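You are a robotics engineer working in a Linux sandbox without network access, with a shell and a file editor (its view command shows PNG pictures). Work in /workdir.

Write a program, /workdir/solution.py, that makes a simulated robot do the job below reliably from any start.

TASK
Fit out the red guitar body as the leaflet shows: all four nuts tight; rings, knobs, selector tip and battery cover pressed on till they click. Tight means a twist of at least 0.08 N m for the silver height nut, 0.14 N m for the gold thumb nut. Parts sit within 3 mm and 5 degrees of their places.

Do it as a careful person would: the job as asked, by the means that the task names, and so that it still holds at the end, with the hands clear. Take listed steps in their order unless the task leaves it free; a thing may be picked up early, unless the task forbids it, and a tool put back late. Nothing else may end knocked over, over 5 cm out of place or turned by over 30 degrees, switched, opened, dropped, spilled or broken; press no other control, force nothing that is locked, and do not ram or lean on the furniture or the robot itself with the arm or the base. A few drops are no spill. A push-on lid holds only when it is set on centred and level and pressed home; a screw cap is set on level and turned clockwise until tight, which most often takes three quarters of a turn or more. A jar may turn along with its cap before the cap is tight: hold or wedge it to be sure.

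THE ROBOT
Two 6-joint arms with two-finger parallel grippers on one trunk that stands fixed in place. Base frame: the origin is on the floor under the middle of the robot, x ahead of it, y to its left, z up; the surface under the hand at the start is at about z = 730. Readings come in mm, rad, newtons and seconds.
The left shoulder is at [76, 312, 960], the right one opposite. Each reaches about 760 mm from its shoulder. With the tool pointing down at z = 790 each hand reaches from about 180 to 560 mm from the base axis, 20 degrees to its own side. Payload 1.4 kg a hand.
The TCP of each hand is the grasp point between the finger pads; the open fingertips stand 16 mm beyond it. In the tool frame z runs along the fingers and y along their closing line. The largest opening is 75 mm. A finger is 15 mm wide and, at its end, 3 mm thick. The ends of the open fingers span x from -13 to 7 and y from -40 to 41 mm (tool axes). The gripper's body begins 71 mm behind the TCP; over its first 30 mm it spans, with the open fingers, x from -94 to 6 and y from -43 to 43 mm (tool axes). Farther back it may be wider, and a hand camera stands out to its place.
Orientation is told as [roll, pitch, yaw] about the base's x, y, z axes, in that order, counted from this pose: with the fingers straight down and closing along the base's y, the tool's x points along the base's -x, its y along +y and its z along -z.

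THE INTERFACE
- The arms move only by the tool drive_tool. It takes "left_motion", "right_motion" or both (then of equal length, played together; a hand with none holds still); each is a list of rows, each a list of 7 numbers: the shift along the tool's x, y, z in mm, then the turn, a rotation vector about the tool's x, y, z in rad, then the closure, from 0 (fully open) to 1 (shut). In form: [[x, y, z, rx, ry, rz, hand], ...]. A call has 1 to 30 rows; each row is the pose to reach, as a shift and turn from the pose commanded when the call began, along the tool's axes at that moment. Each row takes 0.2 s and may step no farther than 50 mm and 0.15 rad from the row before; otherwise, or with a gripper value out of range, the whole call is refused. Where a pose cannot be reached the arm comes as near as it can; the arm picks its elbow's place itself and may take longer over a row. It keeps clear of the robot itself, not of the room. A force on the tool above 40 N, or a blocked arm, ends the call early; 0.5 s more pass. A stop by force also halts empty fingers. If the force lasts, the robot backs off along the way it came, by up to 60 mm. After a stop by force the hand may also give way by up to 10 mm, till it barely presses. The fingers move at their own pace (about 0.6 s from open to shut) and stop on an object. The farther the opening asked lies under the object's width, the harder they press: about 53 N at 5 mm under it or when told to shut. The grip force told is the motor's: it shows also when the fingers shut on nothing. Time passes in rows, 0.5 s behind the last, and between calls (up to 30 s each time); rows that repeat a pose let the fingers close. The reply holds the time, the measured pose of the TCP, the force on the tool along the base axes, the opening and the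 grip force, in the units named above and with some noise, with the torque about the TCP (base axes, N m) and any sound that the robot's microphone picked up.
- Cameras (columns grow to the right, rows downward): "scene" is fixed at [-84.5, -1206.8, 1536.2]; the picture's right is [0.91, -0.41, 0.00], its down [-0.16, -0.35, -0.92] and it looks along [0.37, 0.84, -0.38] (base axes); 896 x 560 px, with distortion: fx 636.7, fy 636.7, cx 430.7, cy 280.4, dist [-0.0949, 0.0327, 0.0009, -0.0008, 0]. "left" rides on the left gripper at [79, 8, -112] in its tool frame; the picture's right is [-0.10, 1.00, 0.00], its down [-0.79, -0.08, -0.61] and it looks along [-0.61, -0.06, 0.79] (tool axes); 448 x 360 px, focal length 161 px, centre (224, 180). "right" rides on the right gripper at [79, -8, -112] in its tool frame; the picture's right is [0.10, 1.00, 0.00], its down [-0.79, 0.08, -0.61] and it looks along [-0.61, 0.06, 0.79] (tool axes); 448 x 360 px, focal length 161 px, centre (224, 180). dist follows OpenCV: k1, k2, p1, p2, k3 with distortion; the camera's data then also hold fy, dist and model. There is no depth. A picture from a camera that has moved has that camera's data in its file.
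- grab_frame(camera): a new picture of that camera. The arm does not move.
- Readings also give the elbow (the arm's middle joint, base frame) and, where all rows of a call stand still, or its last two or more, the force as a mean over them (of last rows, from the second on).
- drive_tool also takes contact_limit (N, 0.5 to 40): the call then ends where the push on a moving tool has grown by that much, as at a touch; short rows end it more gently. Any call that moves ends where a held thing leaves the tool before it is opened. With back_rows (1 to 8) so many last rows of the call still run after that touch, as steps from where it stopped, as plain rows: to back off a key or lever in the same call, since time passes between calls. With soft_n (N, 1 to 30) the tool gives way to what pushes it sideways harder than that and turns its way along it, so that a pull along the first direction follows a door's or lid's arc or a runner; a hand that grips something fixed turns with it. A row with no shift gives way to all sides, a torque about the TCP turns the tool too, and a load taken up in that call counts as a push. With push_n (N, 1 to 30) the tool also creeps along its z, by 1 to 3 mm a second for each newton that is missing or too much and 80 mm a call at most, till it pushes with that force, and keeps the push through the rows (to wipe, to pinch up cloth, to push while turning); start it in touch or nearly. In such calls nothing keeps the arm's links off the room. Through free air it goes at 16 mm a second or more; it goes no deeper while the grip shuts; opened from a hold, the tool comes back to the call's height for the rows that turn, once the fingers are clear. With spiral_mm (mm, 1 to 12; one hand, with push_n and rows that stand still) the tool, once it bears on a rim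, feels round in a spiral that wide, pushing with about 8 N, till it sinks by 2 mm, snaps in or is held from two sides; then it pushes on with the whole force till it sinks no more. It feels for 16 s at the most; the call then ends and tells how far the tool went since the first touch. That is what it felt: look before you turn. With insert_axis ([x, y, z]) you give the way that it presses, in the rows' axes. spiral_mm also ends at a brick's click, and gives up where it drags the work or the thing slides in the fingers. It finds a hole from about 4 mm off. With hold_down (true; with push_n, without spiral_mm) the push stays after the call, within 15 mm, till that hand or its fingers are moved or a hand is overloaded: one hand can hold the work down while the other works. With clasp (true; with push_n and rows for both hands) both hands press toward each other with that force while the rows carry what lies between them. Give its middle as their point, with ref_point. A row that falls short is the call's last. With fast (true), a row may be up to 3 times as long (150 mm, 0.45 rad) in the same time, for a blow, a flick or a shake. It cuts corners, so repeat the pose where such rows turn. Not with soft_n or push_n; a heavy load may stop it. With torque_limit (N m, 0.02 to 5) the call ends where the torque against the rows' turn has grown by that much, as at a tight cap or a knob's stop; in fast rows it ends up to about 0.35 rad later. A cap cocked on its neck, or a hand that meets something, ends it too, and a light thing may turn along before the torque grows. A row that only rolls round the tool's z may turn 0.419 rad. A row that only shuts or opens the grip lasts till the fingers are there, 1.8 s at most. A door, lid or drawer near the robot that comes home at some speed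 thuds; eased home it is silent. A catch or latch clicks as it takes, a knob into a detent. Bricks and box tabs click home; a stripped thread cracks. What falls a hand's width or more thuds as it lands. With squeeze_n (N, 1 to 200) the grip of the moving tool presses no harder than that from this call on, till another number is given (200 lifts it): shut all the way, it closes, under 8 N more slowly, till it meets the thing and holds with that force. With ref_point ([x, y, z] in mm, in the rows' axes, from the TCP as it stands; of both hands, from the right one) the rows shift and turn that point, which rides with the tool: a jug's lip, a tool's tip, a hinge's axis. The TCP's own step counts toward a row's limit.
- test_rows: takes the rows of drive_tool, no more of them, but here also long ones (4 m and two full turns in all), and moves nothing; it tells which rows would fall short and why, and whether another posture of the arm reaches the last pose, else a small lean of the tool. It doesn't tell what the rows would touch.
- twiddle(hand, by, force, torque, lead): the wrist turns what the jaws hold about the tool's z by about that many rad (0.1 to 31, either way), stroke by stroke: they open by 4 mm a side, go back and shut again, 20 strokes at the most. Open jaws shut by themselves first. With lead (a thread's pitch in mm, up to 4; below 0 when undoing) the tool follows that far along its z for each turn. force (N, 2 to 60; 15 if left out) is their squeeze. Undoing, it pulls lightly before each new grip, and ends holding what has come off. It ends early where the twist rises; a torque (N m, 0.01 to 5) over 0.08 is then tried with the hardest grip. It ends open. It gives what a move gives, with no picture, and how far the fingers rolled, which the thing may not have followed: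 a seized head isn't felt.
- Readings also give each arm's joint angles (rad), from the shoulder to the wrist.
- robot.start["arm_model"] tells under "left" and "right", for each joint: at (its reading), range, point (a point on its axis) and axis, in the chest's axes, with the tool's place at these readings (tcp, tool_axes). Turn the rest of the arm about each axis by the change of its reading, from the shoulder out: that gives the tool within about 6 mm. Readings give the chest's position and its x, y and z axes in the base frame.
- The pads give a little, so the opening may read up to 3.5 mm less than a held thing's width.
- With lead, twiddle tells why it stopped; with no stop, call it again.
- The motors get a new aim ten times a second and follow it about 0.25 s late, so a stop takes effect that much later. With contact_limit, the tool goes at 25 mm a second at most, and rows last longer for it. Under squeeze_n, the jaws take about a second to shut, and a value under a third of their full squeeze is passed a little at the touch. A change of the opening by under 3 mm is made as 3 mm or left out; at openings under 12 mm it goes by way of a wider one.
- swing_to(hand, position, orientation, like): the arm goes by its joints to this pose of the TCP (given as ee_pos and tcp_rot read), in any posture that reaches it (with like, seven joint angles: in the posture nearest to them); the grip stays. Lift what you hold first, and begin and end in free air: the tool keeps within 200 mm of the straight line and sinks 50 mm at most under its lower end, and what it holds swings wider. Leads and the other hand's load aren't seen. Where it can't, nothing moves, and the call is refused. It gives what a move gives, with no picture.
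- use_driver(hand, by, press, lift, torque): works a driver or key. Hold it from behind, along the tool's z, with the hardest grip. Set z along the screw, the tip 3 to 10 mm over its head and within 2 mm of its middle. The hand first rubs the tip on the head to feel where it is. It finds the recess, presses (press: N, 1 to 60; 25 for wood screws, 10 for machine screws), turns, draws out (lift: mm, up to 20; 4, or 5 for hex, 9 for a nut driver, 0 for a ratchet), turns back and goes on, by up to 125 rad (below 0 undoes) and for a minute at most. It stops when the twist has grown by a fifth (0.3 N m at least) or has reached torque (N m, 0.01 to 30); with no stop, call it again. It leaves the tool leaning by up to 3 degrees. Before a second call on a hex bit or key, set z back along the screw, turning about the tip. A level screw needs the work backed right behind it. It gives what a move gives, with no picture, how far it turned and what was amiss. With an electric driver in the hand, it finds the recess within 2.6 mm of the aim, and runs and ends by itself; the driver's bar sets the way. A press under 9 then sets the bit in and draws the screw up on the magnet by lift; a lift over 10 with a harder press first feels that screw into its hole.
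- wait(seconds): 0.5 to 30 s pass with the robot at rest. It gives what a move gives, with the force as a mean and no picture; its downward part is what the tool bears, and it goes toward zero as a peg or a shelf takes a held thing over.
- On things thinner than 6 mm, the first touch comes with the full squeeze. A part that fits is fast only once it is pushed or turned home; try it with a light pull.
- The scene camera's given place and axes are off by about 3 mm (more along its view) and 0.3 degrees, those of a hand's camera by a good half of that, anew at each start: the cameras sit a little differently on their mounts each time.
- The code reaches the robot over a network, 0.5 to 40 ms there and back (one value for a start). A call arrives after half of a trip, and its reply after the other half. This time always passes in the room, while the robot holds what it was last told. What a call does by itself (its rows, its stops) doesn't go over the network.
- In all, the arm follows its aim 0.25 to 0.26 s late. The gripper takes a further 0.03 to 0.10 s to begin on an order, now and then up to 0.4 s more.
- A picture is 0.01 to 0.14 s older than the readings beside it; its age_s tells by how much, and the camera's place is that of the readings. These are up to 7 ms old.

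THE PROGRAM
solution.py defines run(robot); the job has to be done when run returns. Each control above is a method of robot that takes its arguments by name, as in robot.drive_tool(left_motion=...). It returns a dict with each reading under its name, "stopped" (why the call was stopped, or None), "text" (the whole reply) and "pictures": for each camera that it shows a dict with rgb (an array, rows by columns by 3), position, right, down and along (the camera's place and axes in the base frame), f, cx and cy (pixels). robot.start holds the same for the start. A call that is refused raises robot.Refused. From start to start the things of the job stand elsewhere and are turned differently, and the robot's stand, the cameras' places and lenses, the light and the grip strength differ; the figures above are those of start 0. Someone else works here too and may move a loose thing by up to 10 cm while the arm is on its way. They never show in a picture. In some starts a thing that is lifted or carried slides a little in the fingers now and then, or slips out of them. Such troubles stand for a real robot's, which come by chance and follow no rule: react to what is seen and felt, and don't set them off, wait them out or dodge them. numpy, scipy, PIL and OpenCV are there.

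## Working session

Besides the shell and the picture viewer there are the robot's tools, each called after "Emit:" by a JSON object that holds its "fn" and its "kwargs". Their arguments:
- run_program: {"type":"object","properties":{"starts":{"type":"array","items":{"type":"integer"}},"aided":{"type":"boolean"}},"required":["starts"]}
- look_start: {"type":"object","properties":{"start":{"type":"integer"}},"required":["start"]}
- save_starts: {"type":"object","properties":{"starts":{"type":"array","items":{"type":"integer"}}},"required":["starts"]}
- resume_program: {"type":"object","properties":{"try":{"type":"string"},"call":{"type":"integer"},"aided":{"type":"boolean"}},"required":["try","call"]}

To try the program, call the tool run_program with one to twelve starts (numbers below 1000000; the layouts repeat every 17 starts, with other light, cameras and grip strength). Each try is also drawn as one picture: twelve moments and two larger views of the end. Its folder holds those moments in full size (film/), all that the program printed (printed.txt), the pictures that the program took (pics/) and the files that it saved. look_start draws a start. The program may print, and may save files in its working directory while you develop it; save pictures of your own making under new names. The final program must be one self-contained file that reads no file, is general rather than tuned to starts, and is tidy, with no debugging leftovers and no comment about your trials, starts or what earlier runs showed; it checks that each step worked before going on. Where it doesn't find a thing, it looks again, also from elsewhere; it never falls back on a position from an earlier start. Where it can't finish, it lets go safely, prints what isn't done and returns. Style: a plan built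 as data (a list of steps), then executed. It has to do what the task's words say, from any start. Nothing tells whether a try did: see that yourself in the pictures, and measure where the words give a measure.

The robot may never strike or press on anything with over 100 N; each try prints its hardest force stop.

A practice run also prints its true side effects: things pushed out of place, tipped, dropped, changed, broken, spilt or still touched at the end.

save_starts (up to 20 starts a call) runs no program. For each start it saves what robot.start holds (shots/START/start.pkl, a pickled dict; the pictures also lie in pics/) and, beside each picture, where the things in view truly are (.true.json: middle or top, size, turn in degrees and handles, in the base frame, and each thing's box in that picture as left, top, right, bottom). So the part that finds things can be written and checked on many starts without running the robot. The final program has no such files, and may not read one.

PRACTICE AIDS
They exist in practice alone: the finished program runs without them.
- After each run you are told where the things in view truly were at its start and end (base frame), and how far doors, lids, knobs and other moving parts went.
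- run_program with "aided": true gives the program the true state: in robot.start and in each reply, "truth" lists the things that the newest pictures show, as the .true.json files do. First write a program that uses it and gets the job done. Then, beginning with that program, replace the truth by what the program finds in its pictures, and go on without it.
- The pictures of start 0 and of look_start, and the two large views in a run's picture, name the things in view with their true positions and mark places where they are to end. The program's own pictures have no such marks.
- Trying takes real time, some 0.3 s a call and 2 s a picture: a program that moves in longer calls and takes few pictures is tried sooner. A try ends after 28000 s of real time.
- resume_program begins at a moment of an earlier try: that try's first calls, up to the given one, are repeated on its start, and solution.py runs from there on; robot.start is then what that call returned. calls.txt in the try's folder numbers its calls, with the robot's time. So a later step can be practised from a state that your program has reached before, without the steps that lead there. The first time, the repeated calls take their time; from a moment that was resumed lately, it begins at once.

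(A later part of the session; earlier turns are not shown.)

Emit:
{"fn": "run_program", "kwargs": {"starts": [19,20,21,25,26,27,28,29,30,31,32,33], "aided": true}}

```text
start 19: the program ran to its end; ended at 229 s after 128 calls; force stops 0; side effects: none; picture: runs/017_start19/film.png
truly, at the start (base frame, mm): black guitar pickup middle [544.0, 452.0, 755.0], turned 59.0 degrees; silver guitar pickup middle [455.0, 427.0, 755.0], turned -26.0 degrees; silver guitar bridge middle [677.0, 251.0, 747.0], turned -69.0 degrees; gold tailpiece middle [536.0, 272.0, 748.0], turned -90.0 degrees; silver control plate middle [713.0, -279.0, 755.0], turned -177.0 degrees; pickup selector middle [516.0, -334.0, 763.0], turned 160.0 degrees; blue preamp battery middle [371.0, -173.0, 746.0], turned -112.0 degrees; cream pickup ring middle [644.0, 447.0, 746.0], turned -153.0 degrees; cream pickup ring middle [604.0, 339.0, 746.0], turned -103.0 degrees; silver height nut middle [359.0, 433.0, 734.0], turned 29.0 degrees; gold thumb nut middle [368.0, 176.0, 740.0], turned 86.0 degrees; silver height nut middle [453.0, 307.0, 746.0], turned -113.0 degrees; gold thumb nut middle [366.0, 339.0, 740.0], turned -86.0 degrees; black control knob middle [402.0, 113.0, 750.0], turned 131.0 degrees; black control knob middle [547.0, -238.0, 750.0], turned -28.0 degrees; orange selector tip middle [430.0, -206.0, 748.0], turned 58.0 degrees
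truly, at the end (base frame, mm): black guitar pickup middle [544.0, 452.0, 755.0], turned 59.0 degrees; silver guitar pickup middle [419.0, 373.0, 755.0], turned -26.0 degrees; silver guitar bridge middle [677.0, 251.0, 747.0], turned -69.0 degrees; gold tailpiece middle [536.0, 272.0, 748.0], turned -90.0 degrees; silver control plate middle [713.0, -279.0, 755.0], turned -177.0 degrees; pickup selector middle [516.0, -334.0, 763.0], turned 160.0 degrees; blue preamp battery middle [371.0, -173.0, 746.0], turned -112.0 degrees; cream pickup ring middle [644.0, 447.0, 746.0], turned -153.0 degrees; cream pickup ring middle [604.0, 339.0, 746.0], turned -103.0 degrees; gold thumb nut middle [368.0, 176.0, 740.0], turned 86.0 degrees; black control knob middle [402.0, 113.0, 750.0], turned 131.0 degrees; black control knob middle [547.0, -238.0, 750.0], turned -28.0 degrees; orange selector tip middle [430.0, -206.0, 748.0], turned 58.0 degrees; black battery cover middle [413.0, -337.0, 751.0], turned -63.0 degrees
left [579.1  45.3 776. ] [ -0.7  -0.2 -89.5] 7
right [572.2  46.4 779. ] [ -0.7   0.8 -89.8] 7

start 20: the program ran to its end; ended at 215 s after 123 calls; force stops 0; side effects: none; picture: runs/017_start20/film.png
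truly, at the start (base frame, mm): black guitar pickup middle [508.0, 421.0, 754.0], turned 25.0 degrees; silver guitar pickup middle [495.0, 287.0, 755.0], turned 169.0 degrees; silver guitar bridge middle [599.0, 220.0, 747.0], turned -90.0 degrees; gold tailpiece middle [332.0, 183.0, 748.0], turned -161.0 degrees; silver control plate middle [680.0, -289.0, 754.0], turned -25.0 degrees; pickup selector middle [554.0, -284.0, 763.0], turned 1.0 degrees; blue preamp battery middle [617.0, -225.0, 750.0], turned -49.0 degrees; cream pickup ring middle [668.0, 384.0, 745.0], turned -115.0 degrees; cream pickup ring middle [599.0, 295.0, 746.0], turned -90.0 degrees; silver height nut middle [383.0, 403.0, 746.0], turned -70.0 degrees; gold thumb nut middle [314.0, 267.0, 740.0], turned -84.0 degrees; silver height nut middle [368.0, 296.0, 746.0], turned 31.0 degrees; gold thumb nut middle [435.0, 240.0, 748.0], turned 96.0 degrees; black control knob middle [499.0, -212.0, 750.0], turned -70.0 degrees; black control knob middle [339.0, -291.0, 750.0], turned -179.0 degrees; orange selector tip middle [604.0, -388.0, 748.0], turned -28.0 degrees
truly, at the end (base frame, mm): black guitar pickup middle [508.0, 421.0, 754.0], turned 25.0 degrees; silver guitar pickup middle [495.0, 287.0, 755.0], turned 169.0 degrees; silver guitar bridge middle [599.0, 220.0, 747.0], turned -90.0 degrees; gold tailpiece middle [332.0, 183.0, 748.0], turned -161.0 degrees; silver control plate middle [680.0, -289.0, 754.0], turned -25.0 degrees; pickup selector middle [554.0, -284.0, 763.0], turned 1.0 degrees; blue preamp battery middle [617.0, -225.0, 750.0], turned -49.0 degrees; cream pickup ring middle [668.0, 384.0, 745.0], turned -115.0 degrees; cream pickup ring middle [614.0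, 321.0, 746.0], turned -90.0 degrees; silver height nut middle [383.0, 403.0, 746.0], turned -70.0 degrees; gold thumb nut middle [314.0, 267.0, 740.0], turned -84.0 degrees; silver height nut middle [368.0, 296.0, 746.0], turned 31.0 degrees; gold thumb nut middle [435.0, 240.0, 748.0], turned 96.0 degrees; black control knob middle [499.0, -212.0, 750.0], turned -70.0 degrees; black control knob middle [339.0, -291.0, 750.0], turned -179.0 degrees; orange selector tip middle [604.0, -388.0, 748.0], turned -28.0 degrees
left [522.3  -8.  777.3] [ -0.2  -0.4 -89.9] 7
right [503.6 -13.5 778.7] [ -0.9   0.7 -89.7] 7

start 21: the program ran to its end; ended at 202 s after 123 calls; force stops 0; side effects: none; picture: runs/017_start21/film.png
truly, at the start (base frame, mm): black guitar pickup middle [531.0, 351.0, 755.0], turned -18.0 degrees; silver guitar pickup middle [536.0, 245.0, 755.0], turned -90.0 degrees; gold tailpiece middle [536.0, 172.0, 748.0], turned -90.0 degrees; silver control plate middle [518.0, -421.0, 758.0], turned 91.0 degrees; pickup selector middle [494.0, -277.0, 763.0], turned 73.0 degrees; blue preamp battery middle [363.0, -38.0, 738.0], turned -81.0 degrees; cream pickup ring middle [630.0, 362.0, 746.0], turned 49.0 degrees; cream pickup ring middle [653.0, 174.0, 746.0], turned -115.0 degrees; silver height nut middle [362.0, 246.0, 734.0], turned 109.0 degrees; gold thumb nut middle [388.0, 72.0, 748.0], turned -131.0 degrees; silver height nut middle [410.0, 248.0, 746.0], turned -166.0 degrees; gold thumb nut middle [403.0, 330.0, 748.0], turned 64.0 degrees; black control knob middle [737.0, -301.0, 740.0], turned -79.0 degrees; black control knob middle [549.0, -260.0, 750.0], turned -167.0 degrees; orange selector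 tip middle [421.0, -251.0, 748.0], turned 177.0 degrees; black battery cover middle [659.0, -345.0, 751.0], turned 96.0 degrees
truly, at the end (base frame, mm): black guitar pickup middle [531.0, 351.0, 755.0], turned -18.0 degrees; silver guitar pickup middle [536.0, 245.0, 755.0], turned -90.0 degrees; silver guitar bridge middle [724.0, 11.0, 735.0], turned -3.0 degrees; gold tailpiece middle [536.0, 172.0, 748.0], turned -90.0 degrees; silver control plate middle [518.0, -421.0, 758.0], turned 91.0 degrees; pickup selector middle [494.0, -277.0, 763.0], turned 73.0 degrees; blue preamp battery middle [363.0, -38.0, 738.0], turned -81.0 degrees; cream pickup ring middle [630.0, 362.0, 746.0], turned 49.0 degrees; cream pickup ring middle [653.0, 174.0, 746.0], turned -115.0 degrees; silver height nut middle [362.0, 246.0, 734.0], turned 109.0 degrees; gold thumb nut middle [388.0, 72.0, 748.0], turned -131.0 degrees; silver height nut middle [410.0, 248.0, 746.0], turned -166.0 degrees; gold thumb nut middle [403.0, 330.0, 748.0], turned 64.0 degrees; black control knob middle [737.0, -301.0, 740.0], turned -79.0 degrees; black control knob middle [549.0, -260.0, 750.0], turned -167.0 degrees; orange selector tip middle [421.0, -251.0, 748.0], turned 177.0 degrees
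left [571.  -57.2 778.2] [ -0.1  -0.1 -90.3] 7
right [558.1 -53.5 778.4] [ -0.2   0.4 -89.2] 7

start 25: the program ran to its end; ended at 243 s after 136 calls; force stops 0; side effects: none; picture: runs/017_start25/film.png
truly, at the start (base frame, mm): black guitar pickup middle [520.0, 480.0, 751.0], turned 122.0 degrees; silver guitar pickup middle [536.0, 345.0, 755.0], turned -90.0 degrees; silver guitar bridge middle [649.0, 270.0, 747.0], turned -90.0 degrees; gold tailpiece middle [441.0, 244.0, 748.0], turned -86.0 degrees; silver control plate middle [687.0, -295.0, 758.0], turned -122.0 degrees; pickup selector middle [399.0, -171.0, 763.0], turned -154.0 degrees; blue preamp battery middle [394.0, -302.0, 750.0], turned -24.0 degrees; cream pickup ring middle [682.0, 462.0, 746.0], turned -57.0 degrees; cream pickup ring middle [436.0, 399.0, 746.0], turned -8.0 degrees; silver height nut middle [441.0, 285.0, 746.0], turned -158.0 degrees; gold thumb nut middle [369.0, 331.0, 736.0], turned 30.0 degrees; silver height nut middle [374.0, 443.0, 740.0], turned 30.0 degrees; gold thumb nut middle [362.0, 214.0, 736.0], turned 178.0 degrees; black control knob middle [469.0, -355.0, 750.0], turned 3.0 degrees; orange selector tip middle [568.0, -284.0, 748.0], turned 152.0 degrees; black battery cover middle [608.0, -194.0, 751.0], turned -159.0 degrees
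truly, at the end (base frame, mm): black guitar pickup middle [520.0, 480.0, 751.0], turned 122.0 degrees; silver guitar pickup middle [536.0, 345.0, 755.0], turned -90.0 degrees; silver guitar bridge middle [649.0, 270.0, 747.0], turned -90.0 degrees; gold tailpiece middle [441.0, 244.0, 748.0], turned -86.0 degrees; silver control plate middle [687.0, -295.0, 758.0], turned -122.0 degrees; pickup selector middle [399.0, -171.0, 763.0], turned -154.0 degrees; blue preamp battery middle [394.0, -302.0, 750.0], turned -24.0 degrees; cream pickup ring middle [682.0, 462.0, 746.0], turned -57.0 degrees; cream pickup ring middle [436.0, 399.0, 746.0], turned -8.0 degrees; silver height nut middle [441.0, 285.0, 746.0], turned -158.0 degrees; gold thumb nut middle [369.0, 331.0, 736.0], turned 30.0 degrees; silver height nut middle [374.0, 443.0, 740.0], turned 30.0 degrees; gold thumb nut middle [362.0, 214.0, 736.0], turned 178.0 degrees; black control knob middle [469.0, -355.0, 750.0], turned 3.0 degrees; black control knob middle [730.0, -198.0, 738.0], turned -89.0 degrees; orange selector tip middle [568.0, -284.0, 748.0], turned 152.0 degrees
left [566.5  32.3 777.5] [ -0.7  -0.1 -90.2] 7
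right [543.   49.9 780.1] [ -0.7   0.5 -89.8] 7

start 26: the program ran to its end; ended at 222 s after 128 calls; force stops 0; side effects: none; picture: runs/017_start26/film.png
truly, at the start (base frame, mm): black guitar pickup middle [436.0, 425.0, 755.0], turned -90.0 degrees; silver guitar pickup middle [439.0, 356.0, 755.0], turned -123.0 degrees; silver guitar bridge middle [505.0, 451.0, 747.0], turned -16.0 degrees; gold tailpiece middle [295.0, 455.0, 748.0], turned 21.0 degrees; silver control plate middle [615.0, -261.0, 754.0], turned 120.0 degrees; pickup selector middle [579.0, -341.0, 763.0], turned 171.0 degrees; blue preamp battery middle [455.0, -304.0, 750.0], turned 83.0 degrees; cream pickup ring middle [629.0, 475.0, 742.0], turned -103.0 degrees; cream pickup ring middle [604.0, 371.0, 747.0], turned -128.0 degrees; silver height nut middle [282.0, 169.0, 746.0], turned -36.0 degrees; gold thumb nut middle [263.0, 77.0, 740.0], turned -82.0 degrees; silver height nut middle [435.0, 273.0, 746.0], turned -15.0 degrees; black control knob middle [337.0, -161.0, 750.0], turned 9.0 degrees; black control knob middle [492.0, -206.0, 750.0], turned 88.0 degrees; orange selector tip middle [455.0, -225.0, 748.0], turned 124.0 degrees; black battery cover middle [405.0, -381.0, 748.0], turned 8.0 degrees
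truly, at the end (base frame, mm): black guitar pickup middle [436.0, 425.0, 755.0], turned -90.0 degrees; silver guitar pickup middle [439.0, 356.0, 755.0], turned -123.0 degrees; silver guitar bridge middle [505.0, 451.0, 747.0], turned -16.0 degrees; gold tailpiece middle [295.0, 455.0, 748.0], turned 21.0 degrees; silver control plate middle [615.0, -261.0, 754.0], turned 120.0 degrees; pickup selector middle [579.0, -341.0, 763.0], turned 171.0 degrees; blue preamp battery middle [455.0, -304.0, 750.0], turned 83.0 degrees; cream pickup ring middle [629.0, 475.0, 742.0], turned -103.0 degrees; cream pickup ring middle [604.0, 371.0, 747.0], turned -128.0 degrees; silver height nut middle [282.0, 169.0, 746.0], turned -36.0 degrees; gold thumb nut middle [263.0, 77.0, 740.0], turned -82.0 degrees; black control knob middle [337.0, -161.0, 750.0], turned 9.0 degrees; black control knob middle [492.0, -206.0, 750.0], turned 88.0 degrees; orange selector tip middle [455.0, -225.0, 748.0], turned 124.0 degrees; black battery cover middle [357.0, -435.0, 739.0], turned -9.0 degrees
left [466.2  41.5 776.3] [ -0.9   0.1 -90. ] 7
right [479.1  47.9 776.8] [  0.4   0.5 -90.2] 7

start 27: the program ran to its end; ended at 218 s after 127 calls; force stops 0; side effects: none; picture: runs/017_start27/film.png
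truly, at the start (base frame, mm): black guitar pickup middle [559.0, 250.0, 755.0], turned -2.0 degrees; silver guitar pickup middle [522.0, 180.0, 755.0], turned 87.0 degrees; silver guitar bridge middle [658.0, 129.0, 747.0], turned 89.0 degrees; gold tailpiece middle [389.0, 155.0, 748.0], turned -25.0 degrees; silver control plate middle [543.0, -543.0, 754.0], turned -148.0 degrees; pickup selector middle [444.0, -473.0, 763.0], turned -42.0 degrees; blue preamp battery middle [390.0, -342.0, 750.0], turned -14.0 degrees; cream pickup ring middle [700.0, 330.0, 742.0], turned -11.0 degrees; cream pickup ring middle [649.0, 195.0, 746.0], turned -90.0 degrees; silver height nut middle [563.0, 111.0, 746.0], turned -86.0 degrees; gold thumb nut middle [383.0, 274.0, 748.0], turned -19.0 degrees; silver height nut middle [436.0, 322.0, 740.0], turned -11.0 degrees; gold thumb nut middle [407.0, 65.0, 748.0], turned -10.0 degrees; black control knob middle [705.0, -367.0, 750.0], turned -32.0 degrees; black control knob middle [567.0, -423.0, 750.0], turned 134.0 degrees; orange selector tip middle [402.0, -236.0, 748.0], turned 68.0 degrees
truly, at the end (base frame, mm): black guitar pickup middle [559.0, 250.0, 755.0], turned -2.0 degrees; silver guitar pickup middle [522.0, 180.0, 755.0], turned 87.0 degrees; silver guitar bridge middle [658.0, 129.0, 747.0], turned 89.0 degrees; gold tailpiece middle [389.0, 155.0, 748.0], turned -25.0 degrees; silver control plate middle [543.0, -543.0, 754.0], turned -148.0 degrees; pickup selector middle [444.0, -473.0, 763.0], turned -42.0 degrees; blue preamp battery middle [390.0, -342.0, 750.0], turned -14.0 degrees; cream pickup ring middle [700.0, 330.0, 742.0], turned -11.0 degrees; cream pickup ring middle [649.0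, 195.0, 746.0], turned -90.0 degrees; silver height nut middle [563.0, 111.0, 746.0], turned -86.0 degrees; gold thumb nut middle [383.0, 274.0, 748.0], turned -19.0 degrees; silver height nut middle [436.0, 322.0, 740.0], turned -11.0 degrees; gold thumb nut middle [407.0, 65.0, 748.0], turned -10.0 degrees; black control knob middle [705.0, -367.0, 750.0], turned -32.0 degrees; black control knob middle [567.0, -423.0, 750.0], turned 134.0 degrees; orange selector tip middle [402.0, -236.0, 748.0], turned 68.0 degrees
left [ 559.1 -101.9  779.5] [ -0.    0.5 -90.1] 7
right [ 570.9 -110.5  777.6] [  0.2  -0.1 -90.1] 7

start 28: the program ran to its end; ended at 220 s after 134 calls; force stops 0; side effects: none; picture: runs/017_start28/film.png
truly, at the start (base frame, mm): black guitar pickup middle [458.0, 269.0, 755.0], turned 174.0 degrees; silver guitar pickup middle [370.0, 135.0, 752.0], turned 17.0 degrees; silver guitar bridge middle [676.0, 155.0, 747.0], turned 69.0 degrees; gold tailpiece middle [530.0, 240.0, 748.0], turned 167.0 degrees; silver control plate middle [638.0, -480.0, 758.0], turned -21.0 degrees; pickup selector middle [400.0, -130.0, 763.0], turned 88.0 degrees; blue preamp battery middle [375.0, -276.0, 748.0], turned -150.0 degrees; cream pickup ring middle [440.0, 377.0, 743.0], turned 54.0 degrees; cream pickup ring middle [674.0, 231.0, 746.0], turned -80.0 degrees; silver height nut middle [537.0, 153.0, 746.0], turned -133.0 degrees; gold thumb nut middle [363.0, -41.0, 736.0], turned -118.0 degrees; silver height nut middle [394.0, 287.0, 746.0], turned -134.0 degrees; gold thumb nut middle [361.0, 58.0, 736.0], turned 95.0 degrees; black control knob middle [404.0, -62.0, 750.0], turned -98.0 degrees; black control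 knob middle [406.0, -358.0, 750.0], turned 82.0 degrees; orange selector tip middle [560.0, -319.0, 748.0], turned 75.0 degrees
truly, at the end (base frame, mm): black guitar pickup middle [458.0, 269.0, 755.0], turned 174.0 degrees; silver guitar pickup middle [370.0, 135.0, 752.0], turned 17.0 degrees; gold tailpiece middle [530.0, 240.0, 748.0], turned 167.0 degrees; silver control plate middle [638.0, -480.0, 758.0], turned -21.0 degrees; pickup selector middle [400.0, -130.0, 763.0], turned 88.0 degrees; blue preamp battery middle [375.0, -276.0, 748.0], turned -150.0 degrees; cream pickup ring middle [440.0, 377.0, 743.0], turned 54.0 degrees; gold thumb nut middle [363.0, -41.0, 736.0], turned -118.0 degrees; silver height nut middle [394.0, 287.0, 746.0], turned -134.0 degrees; gold thumb nut middle [361.0, 58.0, 736.0], turned 95.0 degrees; black control knob middle [404.0, -62.0, 750.0], turned -98.0 degrees; black control knob middle [406.0, -358.0, 750.0], turned 82.0 degrees; orange selector tip middle [560.0, -319.0, 748.0], turned 75.0 degrees; black battery cover middle [476.0, -476.0, 751.0], turned -82.0 degrees
left [561.1 -55.2 778.1] [  0.2   0.  -90.2] 7
right [565.5 -61.8 779.1] [ -0.2  -0.2 -89.6] 7

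start 29: the program ran to its end; ended at 237 s after 129 calls; force stops 0; side effects: none; picture: runs/017_start29/film.png
truly, at the start (base frame, mm): black guitar pickup middle [288.0, 274.0, 755.0], turned -114.0 degrees; silver guitar pickup middle [455.0, 396.0, 755.0], turned -5.0 degrees; silver guitar bridge middle [565.0, 223.0, 747.0], turned -102.0 degrees; gold tailpiece middle [436.0, 222.0, 748.0], turned -90.0 degrees; silver control plate middle [437.0, -341.0, 758.0], turned 99.0 degrees; pickup selector middle [263.0, 16.0, 751.0], turned -22.0 degrees; blue preamp battery middle [288.0, -114.0, 750.0], turned 21.0 degrees; cream pickup ring middle [592.0, 433.0, 741.0], turned 89.0 degrees; cream pickup ring middle [573.0, 286.0, 746.0], turned 93.0 degrees; silver height nut middle [401.0, 388.0, 746.0], turned -109.0 degrees; gold thumb nut middle [330.0, 367.0, 748.0], turned -114.0 degrees; silver height nut middle [296.0, 433.0, 734.0], turned -65.0 degrees; gold thumb nut middle [475.0, 316.0, 748.0], turned -63.0 degrees; black control knob middle [297.0, -396.0, 750.0], turned -10.0 degrees; black control knob middle [576.0, -395.0, 750.0], turned 77.0 degrees; orange selector tip middle [382.0, -231.0, 748.0], turned -114.0 degrees
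truly, at the end (base frame, mm): black guitar pickup middle [288.0, 274.0, 755.0], turned -114.0 degrees; silver guitar pickup middle [455.0, 396.0, 755.0], turned -5.0 degrees; silver guitar bridge middle [565.0, 223.0, 747.0], turned -102.0 degrees; gold tailpiece middle [436.0, 222.0, 748.0], turned -90.0 degrees; silver control plate middle [437.0, -341.0, 758.0], turned 99.0 degrees; pickup selector middle [263.0, 16.0, 751.0], turned -22.0 degrees; blue preamp battery middle [288.0, -114.0, 750.0], turned 21.0 degrees; cream pickup ring middle [592.0, 433.0, 741.0], turned 89.0 degrees; cream pickup ring middle [573.0, 286.0, 746.0], turned 93.0 degrees; silver height nut middle [401.0, 388.0, 746.0], turned -109.0 degrees; gold thumb nut middle [330.0, 367.0, 748.0], turned -114.0 degrees; silver height nut middle [296.0, 433.0, 734.0], turned -65.0 degrees; gold thumb nut middle [475.0, 316.0, 748.0], turned -63.0 degrees; black control knob middle [297.0, -396.0, 750.0], turned -10.0 degrees; black control knob middle [576.0, -395.0, 750.0], turned 77.0 degrees; orange selector tip middle [382.0, -231.0, 748.0], turned -114.0 degrees
left [458.5  -4.2 778.7] [ -0.3   0.  -89.5] 7
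right [464.7  -1.5 778.4] [ -0.5   0.8 -89.6] 7

start 30: the program ran to its end; ended at 241 s after 135 calls; force stops 0; side effects: none; picture: runs/017_start30/film.png
truly, at the start (base frame, mm): black guitar pickup middle [407.0, 455.0, 755.0], turned -27.0 degrees; silver guitar pickup middle [336.0, 297.0, 755.0], turned -154.0 degrees; silver guitar bridge middle [549.0, 270.0, 747.0], turned -90.0 degrees; gold tailpiece middle [477.0, 319.0, 748.0], turned 2.0 degrees; silver control plate middle [548.0, -211.0, 758.0], turned 33.0 degrees; pickup selector middle [282.0, -68.0, 763.0], turned 88.0 degrees; blue preamp battery middle [500.0, -332.0, 750.0], turned 135.0 degrees; cream pickup ring middle [558.0, 325.0, 746.0], turned -91.0 degrees; silver height nut middle [295.0, 385.0, 746.0], turned -59.0 degrees; gold thumb nut middle [292.0, 18.0, 748.0], turned -121.0 degrees; silver height nut middle [265.0, 176.0, 734.0], turned -67.0 degrees; gold thumb nut middle [276.0, 484.0, 736.0], turned -163.0 degrees; black control knob middle [283.0, -227.0, 750.0], turned -116.0 degrees; black control knob middle [340.0, -202.0, 750.0], turned -42.0 degrees; black battery cover middle [421.0, -356.0, 751.0], turned -100.0 degrees; red travel guitar body middle [467.0, 42.0, 773.0], turned -90.0 degrees
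truly, at the end (base frame, mm): black guitar pickup middle [407.0, 455.0, 755.0], turned -27.0 degrees; silver guitar pickup middle [336.0, 297.0, 755.0], turned -154.0 degrees; silver guitar bridge middle [549.0, 270.0, 747.0], turned -90.0 degrees; gold tailpiece middle [477.0, 319.0, 748.0], turned 2.0 degrees; silver control plate middle [548.0, -211.0, 758.0], turned 33.0 degrees; pickup selector middle [282.0, -68.0, 763.0], turned 88.0 degrees; blue preamp battery middle [500.0, -332.0, 750.0], turned 135.0 degrees; cream pickup ring middle [558.0, 325.0, 746.0], turned -91.0 degrees; gold thumb nut middle [292.0, 18.0, 748.0], turned -121.0 degrees; gold thumb nut middle [276.0, 484.0, 736.0], turned -163.0 degrees; black control knob middle [283.0, -227.0, 750.0], turned -116.0 degrees; black control knob middle [340.0, -202.0, 750.0], turned -42.0 degrees; orange selector tip middle [639.0, -57.0, 736.0], turned -91.0 degrees; black battery cover middle [421.0, -356.0, 751.0], turned -100.0 degrees
left [446.   47.8 780.6] [ -0.2   0.5 -90.1] 7
right [472.2  46.5 776.3] [  0.3   0.9 -89.3] 7

start 31: the program ran to its end; ended at 237 s after 131 calls; force stops 0; side effects: none; picture: runs/017_start31/film.png
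truly, at the start (base frame, mm): black guitar pickup middle [396.0, 324.0, 755.0], turned 105.0 degrees; silver guitar pickup middle [490.0, 232.0, 755.0], turned -47.0 degrees; silver guitar bridge middle [287.0, 203.0, 747.0], turned -173.0 degrees; gold tailpiece middle [445.0, 148.0, 748.0], turned 85.0 degrees; silver control plate middle [374.0, -318.0, 758.0], turned -28.0 degrees; pickup selector middle [285.0, -347.0, 763.0], turned 62.0 degrees; blue preamp battery middle [620.0, -443.0, 744.0], turned -89.0 degrees; cream pickup ring middle [496.0, 319.0, 746.0], turned 89.0 degrees; cream pickup ring middle [608.0, 315.0, 746.0], turned 127.0 degrees; silver height nut middle [290.0, 331.0, 746.0], turned 71.0 degrees; gold thumb nut middle [573.0, 161.0, 748.0], turned 176.0 degrees; silver height nut middle [629.0, 208.0, 738.0], turned 29.0 degrees; gold thumb nut middle [270.0, 290.0, 740.0], turned -93.0 degrees; black control knob middle [606.0, -327.0, 750.0], turned 9.0 degrees; black control knob middle [476.0, -273.0, 750.0], turned -167.0 degrees; orange selector tip middle [425.0, -444.0, 748.0], turned -117.0 degrees
truly, at the end (base frame, mm): black guitar pickup middle [396.0, 324.0, 755.0], turned 105.0 degrees; silver guitar pickup middle [490.0, 232.0, 755.0], turned -47.0 degrees; silver guitar bridge middle [287.0, 203.0, 747.0], turned -173.0 degrees; gold tailpiece middle [445.0, 148.0, 748.0], turned 85.0 degrees; silver control plate middle [374.0, -318.0, 758.0], turned -28.0 degrees; pickup selector middle [285.0, -347.0, 763.0], turned 62.0 degrees; blue preamp battery middle [620.0, -443.0, 744.0], turned -89.0 degrees; cream pickup ring middle [496.0, 319.0, 746.0], turned 89.0 degrees; cream pickup ring middle [608.0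, 315.0, 746.0], turned 127.0 degrees; silver height nut middle [290.0, 331.0, 746.0], turned 71.0 degrees; gold thumb nut middle [573.0, 161.0, 748.0], turned 176.0 degrees; silver height nut middle [629.0, 208.0, 738.0], turned 29.0 degrees; gold thumb nut middle [270.0, 290.0, 740.0], turned -93.0 degrees; black control knob middle [606.0, -327.0, 750.0], turned 9.0 degrees; black control knob middle [476.0, -273.0, 750.0], turned -167.0 degrees; orange selector tip middle [425.0, -444.0, 748.0], turned -117.0 degrees
left [477.5 -50.1 777.4] [ -0.6   0.2 -89.5] 7
right [474.2 -55.9 775.6] [  0.3   0.5 -90.5] 7

start 32: the program ran to its end; ended at 233 s after 129 calls; force stops 0; side effects: none; picture: runs/017_start32/film.png
truly, at the start (base frame, mm): black guitar pickup middle [413.0, 433.0, 749.0], turned 88.0 degrees; silver guitar pickup middle [511.0, 363.0, 755.0], turned -161.0 degrees; silver guitar bridge middle [559.0, 268.0, 747.0], turned -109.0 degrees; gold tailpiece middle [486.0, 222.0, 748.0], turned -90.0 degrees; silver control plate middle [593.0, -334.0, 758.0], turned 159.0 degrees; pickup selector middle [382.0, -360.0, 763.0], turned 2.0 degrees; blue preamp battery middle [398.0, -233.0, 750.0], turned -2.0 degrees; cream pickup ring middle [656.0, 381.0, 744.0], turned -179.0 degrees; cream pickup ring middle [422.0, 336.0, 746.0], turned 6.0 degrees; silver height nut middle [354.0, 248.0, 746.0], turned 131.0 degrees; gold thumb nut middle [353.0, 330.0, 748.0], turned 56.0 degrees; silver height nut middle [394.0, 254.0, 746.0], turned 175.0 degrees; gold thumb nut middle [352.0, 401.0, 748.0], turned 110.0 degrees; black control knob middle [340.0, -97.0, 750.0], turned -42.0 degrees; black control knob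 middle [467.0, -299.0, 750.0], turned 119.0 degrees; orange selector tip middle [432.0, -339.0, 748.0], turned 100.0 degrees
truly, at the end (base frame, mm): black guitar pickup middle [413.0, 433.0, 749.0], turned 88.0 degrees; silver guitar pickup middle [511.0, 363.0, 755.0], turned -161.0 degrees; silver guitar bridge middle [559.0, 268.0, 747.0], turned -109.0 degrees; gold tailpiece middle [486.0, 222.0, 748.0], turned -90.0 degrees; silver control plate middle [593.0, -334.0, 758.0], turned 159.0 degrees; pickup selector middle [473.0, -379.0, 763.0], turned 9.0 degrees; blue preamp battery middle [398.0, -233.0, 750.0], turned -2.0 degrees; cream pickup ring middle [656.0, 381.0, 744.0], turned -179.0 degrees; cream pickup ring middle [422.0, 336.0, 746.0], turned 6.0 degrees; silver height nut middle [354.0, 248.0, 746.0], turned 131.0 degrees; silver height nut middle [394.0, 254.0, 746.0], turned 175.0 degrees; gold thumb nut middle [352.0, 401.0, 748.0], turned 110.0 degrees; black control knob middle [340.0, -97.0, 750.0], turned -42.0 degrees; black control knob middle [467.0, -299.0, 750.0], turned 119.0 degrees; orange selector tip middle [432.0, -339.0, 748.0], turned 100.0 degrees; black battery cover middle [570.0, -430.0, 748.0], turned -34.0 degrees
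left [512.1  -4.9 778.3] [ -0.3   0.3 -90.3] 7
right [518.5 -13.9 777.4] [  0.2   0.3 -90.4] 7

start 33: the program ran to its end; ended at 227 s after 127 calls; force stops 0; side effects: none; picture: runs/017_start33/film.png
truly, at the start (base frame, mm): black guitar pickup middle [414.0, 262.0, 755.0], turned -58.0 degrees; silver guitar pickup middle [436.0, 195.0, 755.0], turned -90.0 degrees; silver guitar bridge middle [549.0, 120.0, 747.0], turned -90.0 degrees; gold tailpiece middle [436.0, 122.0, 748.0], turned -90.0 degrees; silver control plate middle [506.0, -478.0, 758.0], turned -61.0 degrees; pickup selector middle [411.0, -570.0, 746.0], turned -59.0 degrees; blue preamp battery middle [525.0, -355.0, 750.0], turned 22.0 degrees; cream pickup ring middle [605.0, 330.0, 742.0], turned 78.0 degrees; cream pickup ring middle [598.0, 200.0, 746.0], turned -24.0 degrees; silver height nut middle [280.0, 334.0, 734.0], turned 75.0 degrees; gold thumb nut middle [346.0, 218.0, 748.0], turned -21.0 degrees; silver height nut middle [286.0, 115.0, 746.0], turned -169.0 degrees; gold thumb nut middle [284.0, -79.0, 748.0], turned 118.0 degrees; black control knob middle [425.0, -315.0, 750.0], turned -141.0 degrees; black control knob middle [269.0, -418.0, 738.0], turned 18.0 degrees; orange selector tip middle [469.0, -547.0, 736.0], turned -68.0 degrees
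truly, at the end (base frame, mm): black guitar pickup middle [414.0, 262.0, 755.0], turned -58.0 degrees; silver guitar pickup middle [436.0, 195.0, 755.0], turned -90.0 degrees; silver guitar bridge middle [549.0, 120.0, 747.0], turned -90.0 degrees; gold tailpiece middle [436.0, 122.0, 748.0], turned -90.0 degrees; silver control plate middle [452.0, -424.0, 758.0], turned -57.0 degrees; pickup selector middle [411.0, -570.0, 746.0], turned -59.0 degrees; blue preamp battery middle [525.0, -355.0, 750.0], turned 22.0 degrees; cream pickup ring middle [605.0, 330.0, 742.0], turned 78.0 degrees; cream pickup ring middle [598.0, 200.0, 746.0], turned -24.0 degrees; silver height nut middle [280.0, 334.0, 734.0], turned 75.0 degrees; gold thumb nut middle [346.0, 218.0, 748.0], turned -21.0 degrees; silver height nut middle [286.0, 115.0, 746.0], turned -169.0 degrees; gold thumb nut middle [284.0, -79.0, 748.0], turned 118.0 degrees; black control knob middle [425.0, -315.0, 750.0], turned -141.0 degrees; black control knob middle [269.0, -418.0, 738.0], turned 18.0 degrees; orange selector tip middle [469.0, -547.0, 736.0], turned -68.0 degrees
left [ 463.1 -110.4  777.2] [ -0.3  -0.2 -89.7] 7
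right [ 468.9 -114.8  776.8] [ -0.4   0.5 -90.3] 7
```

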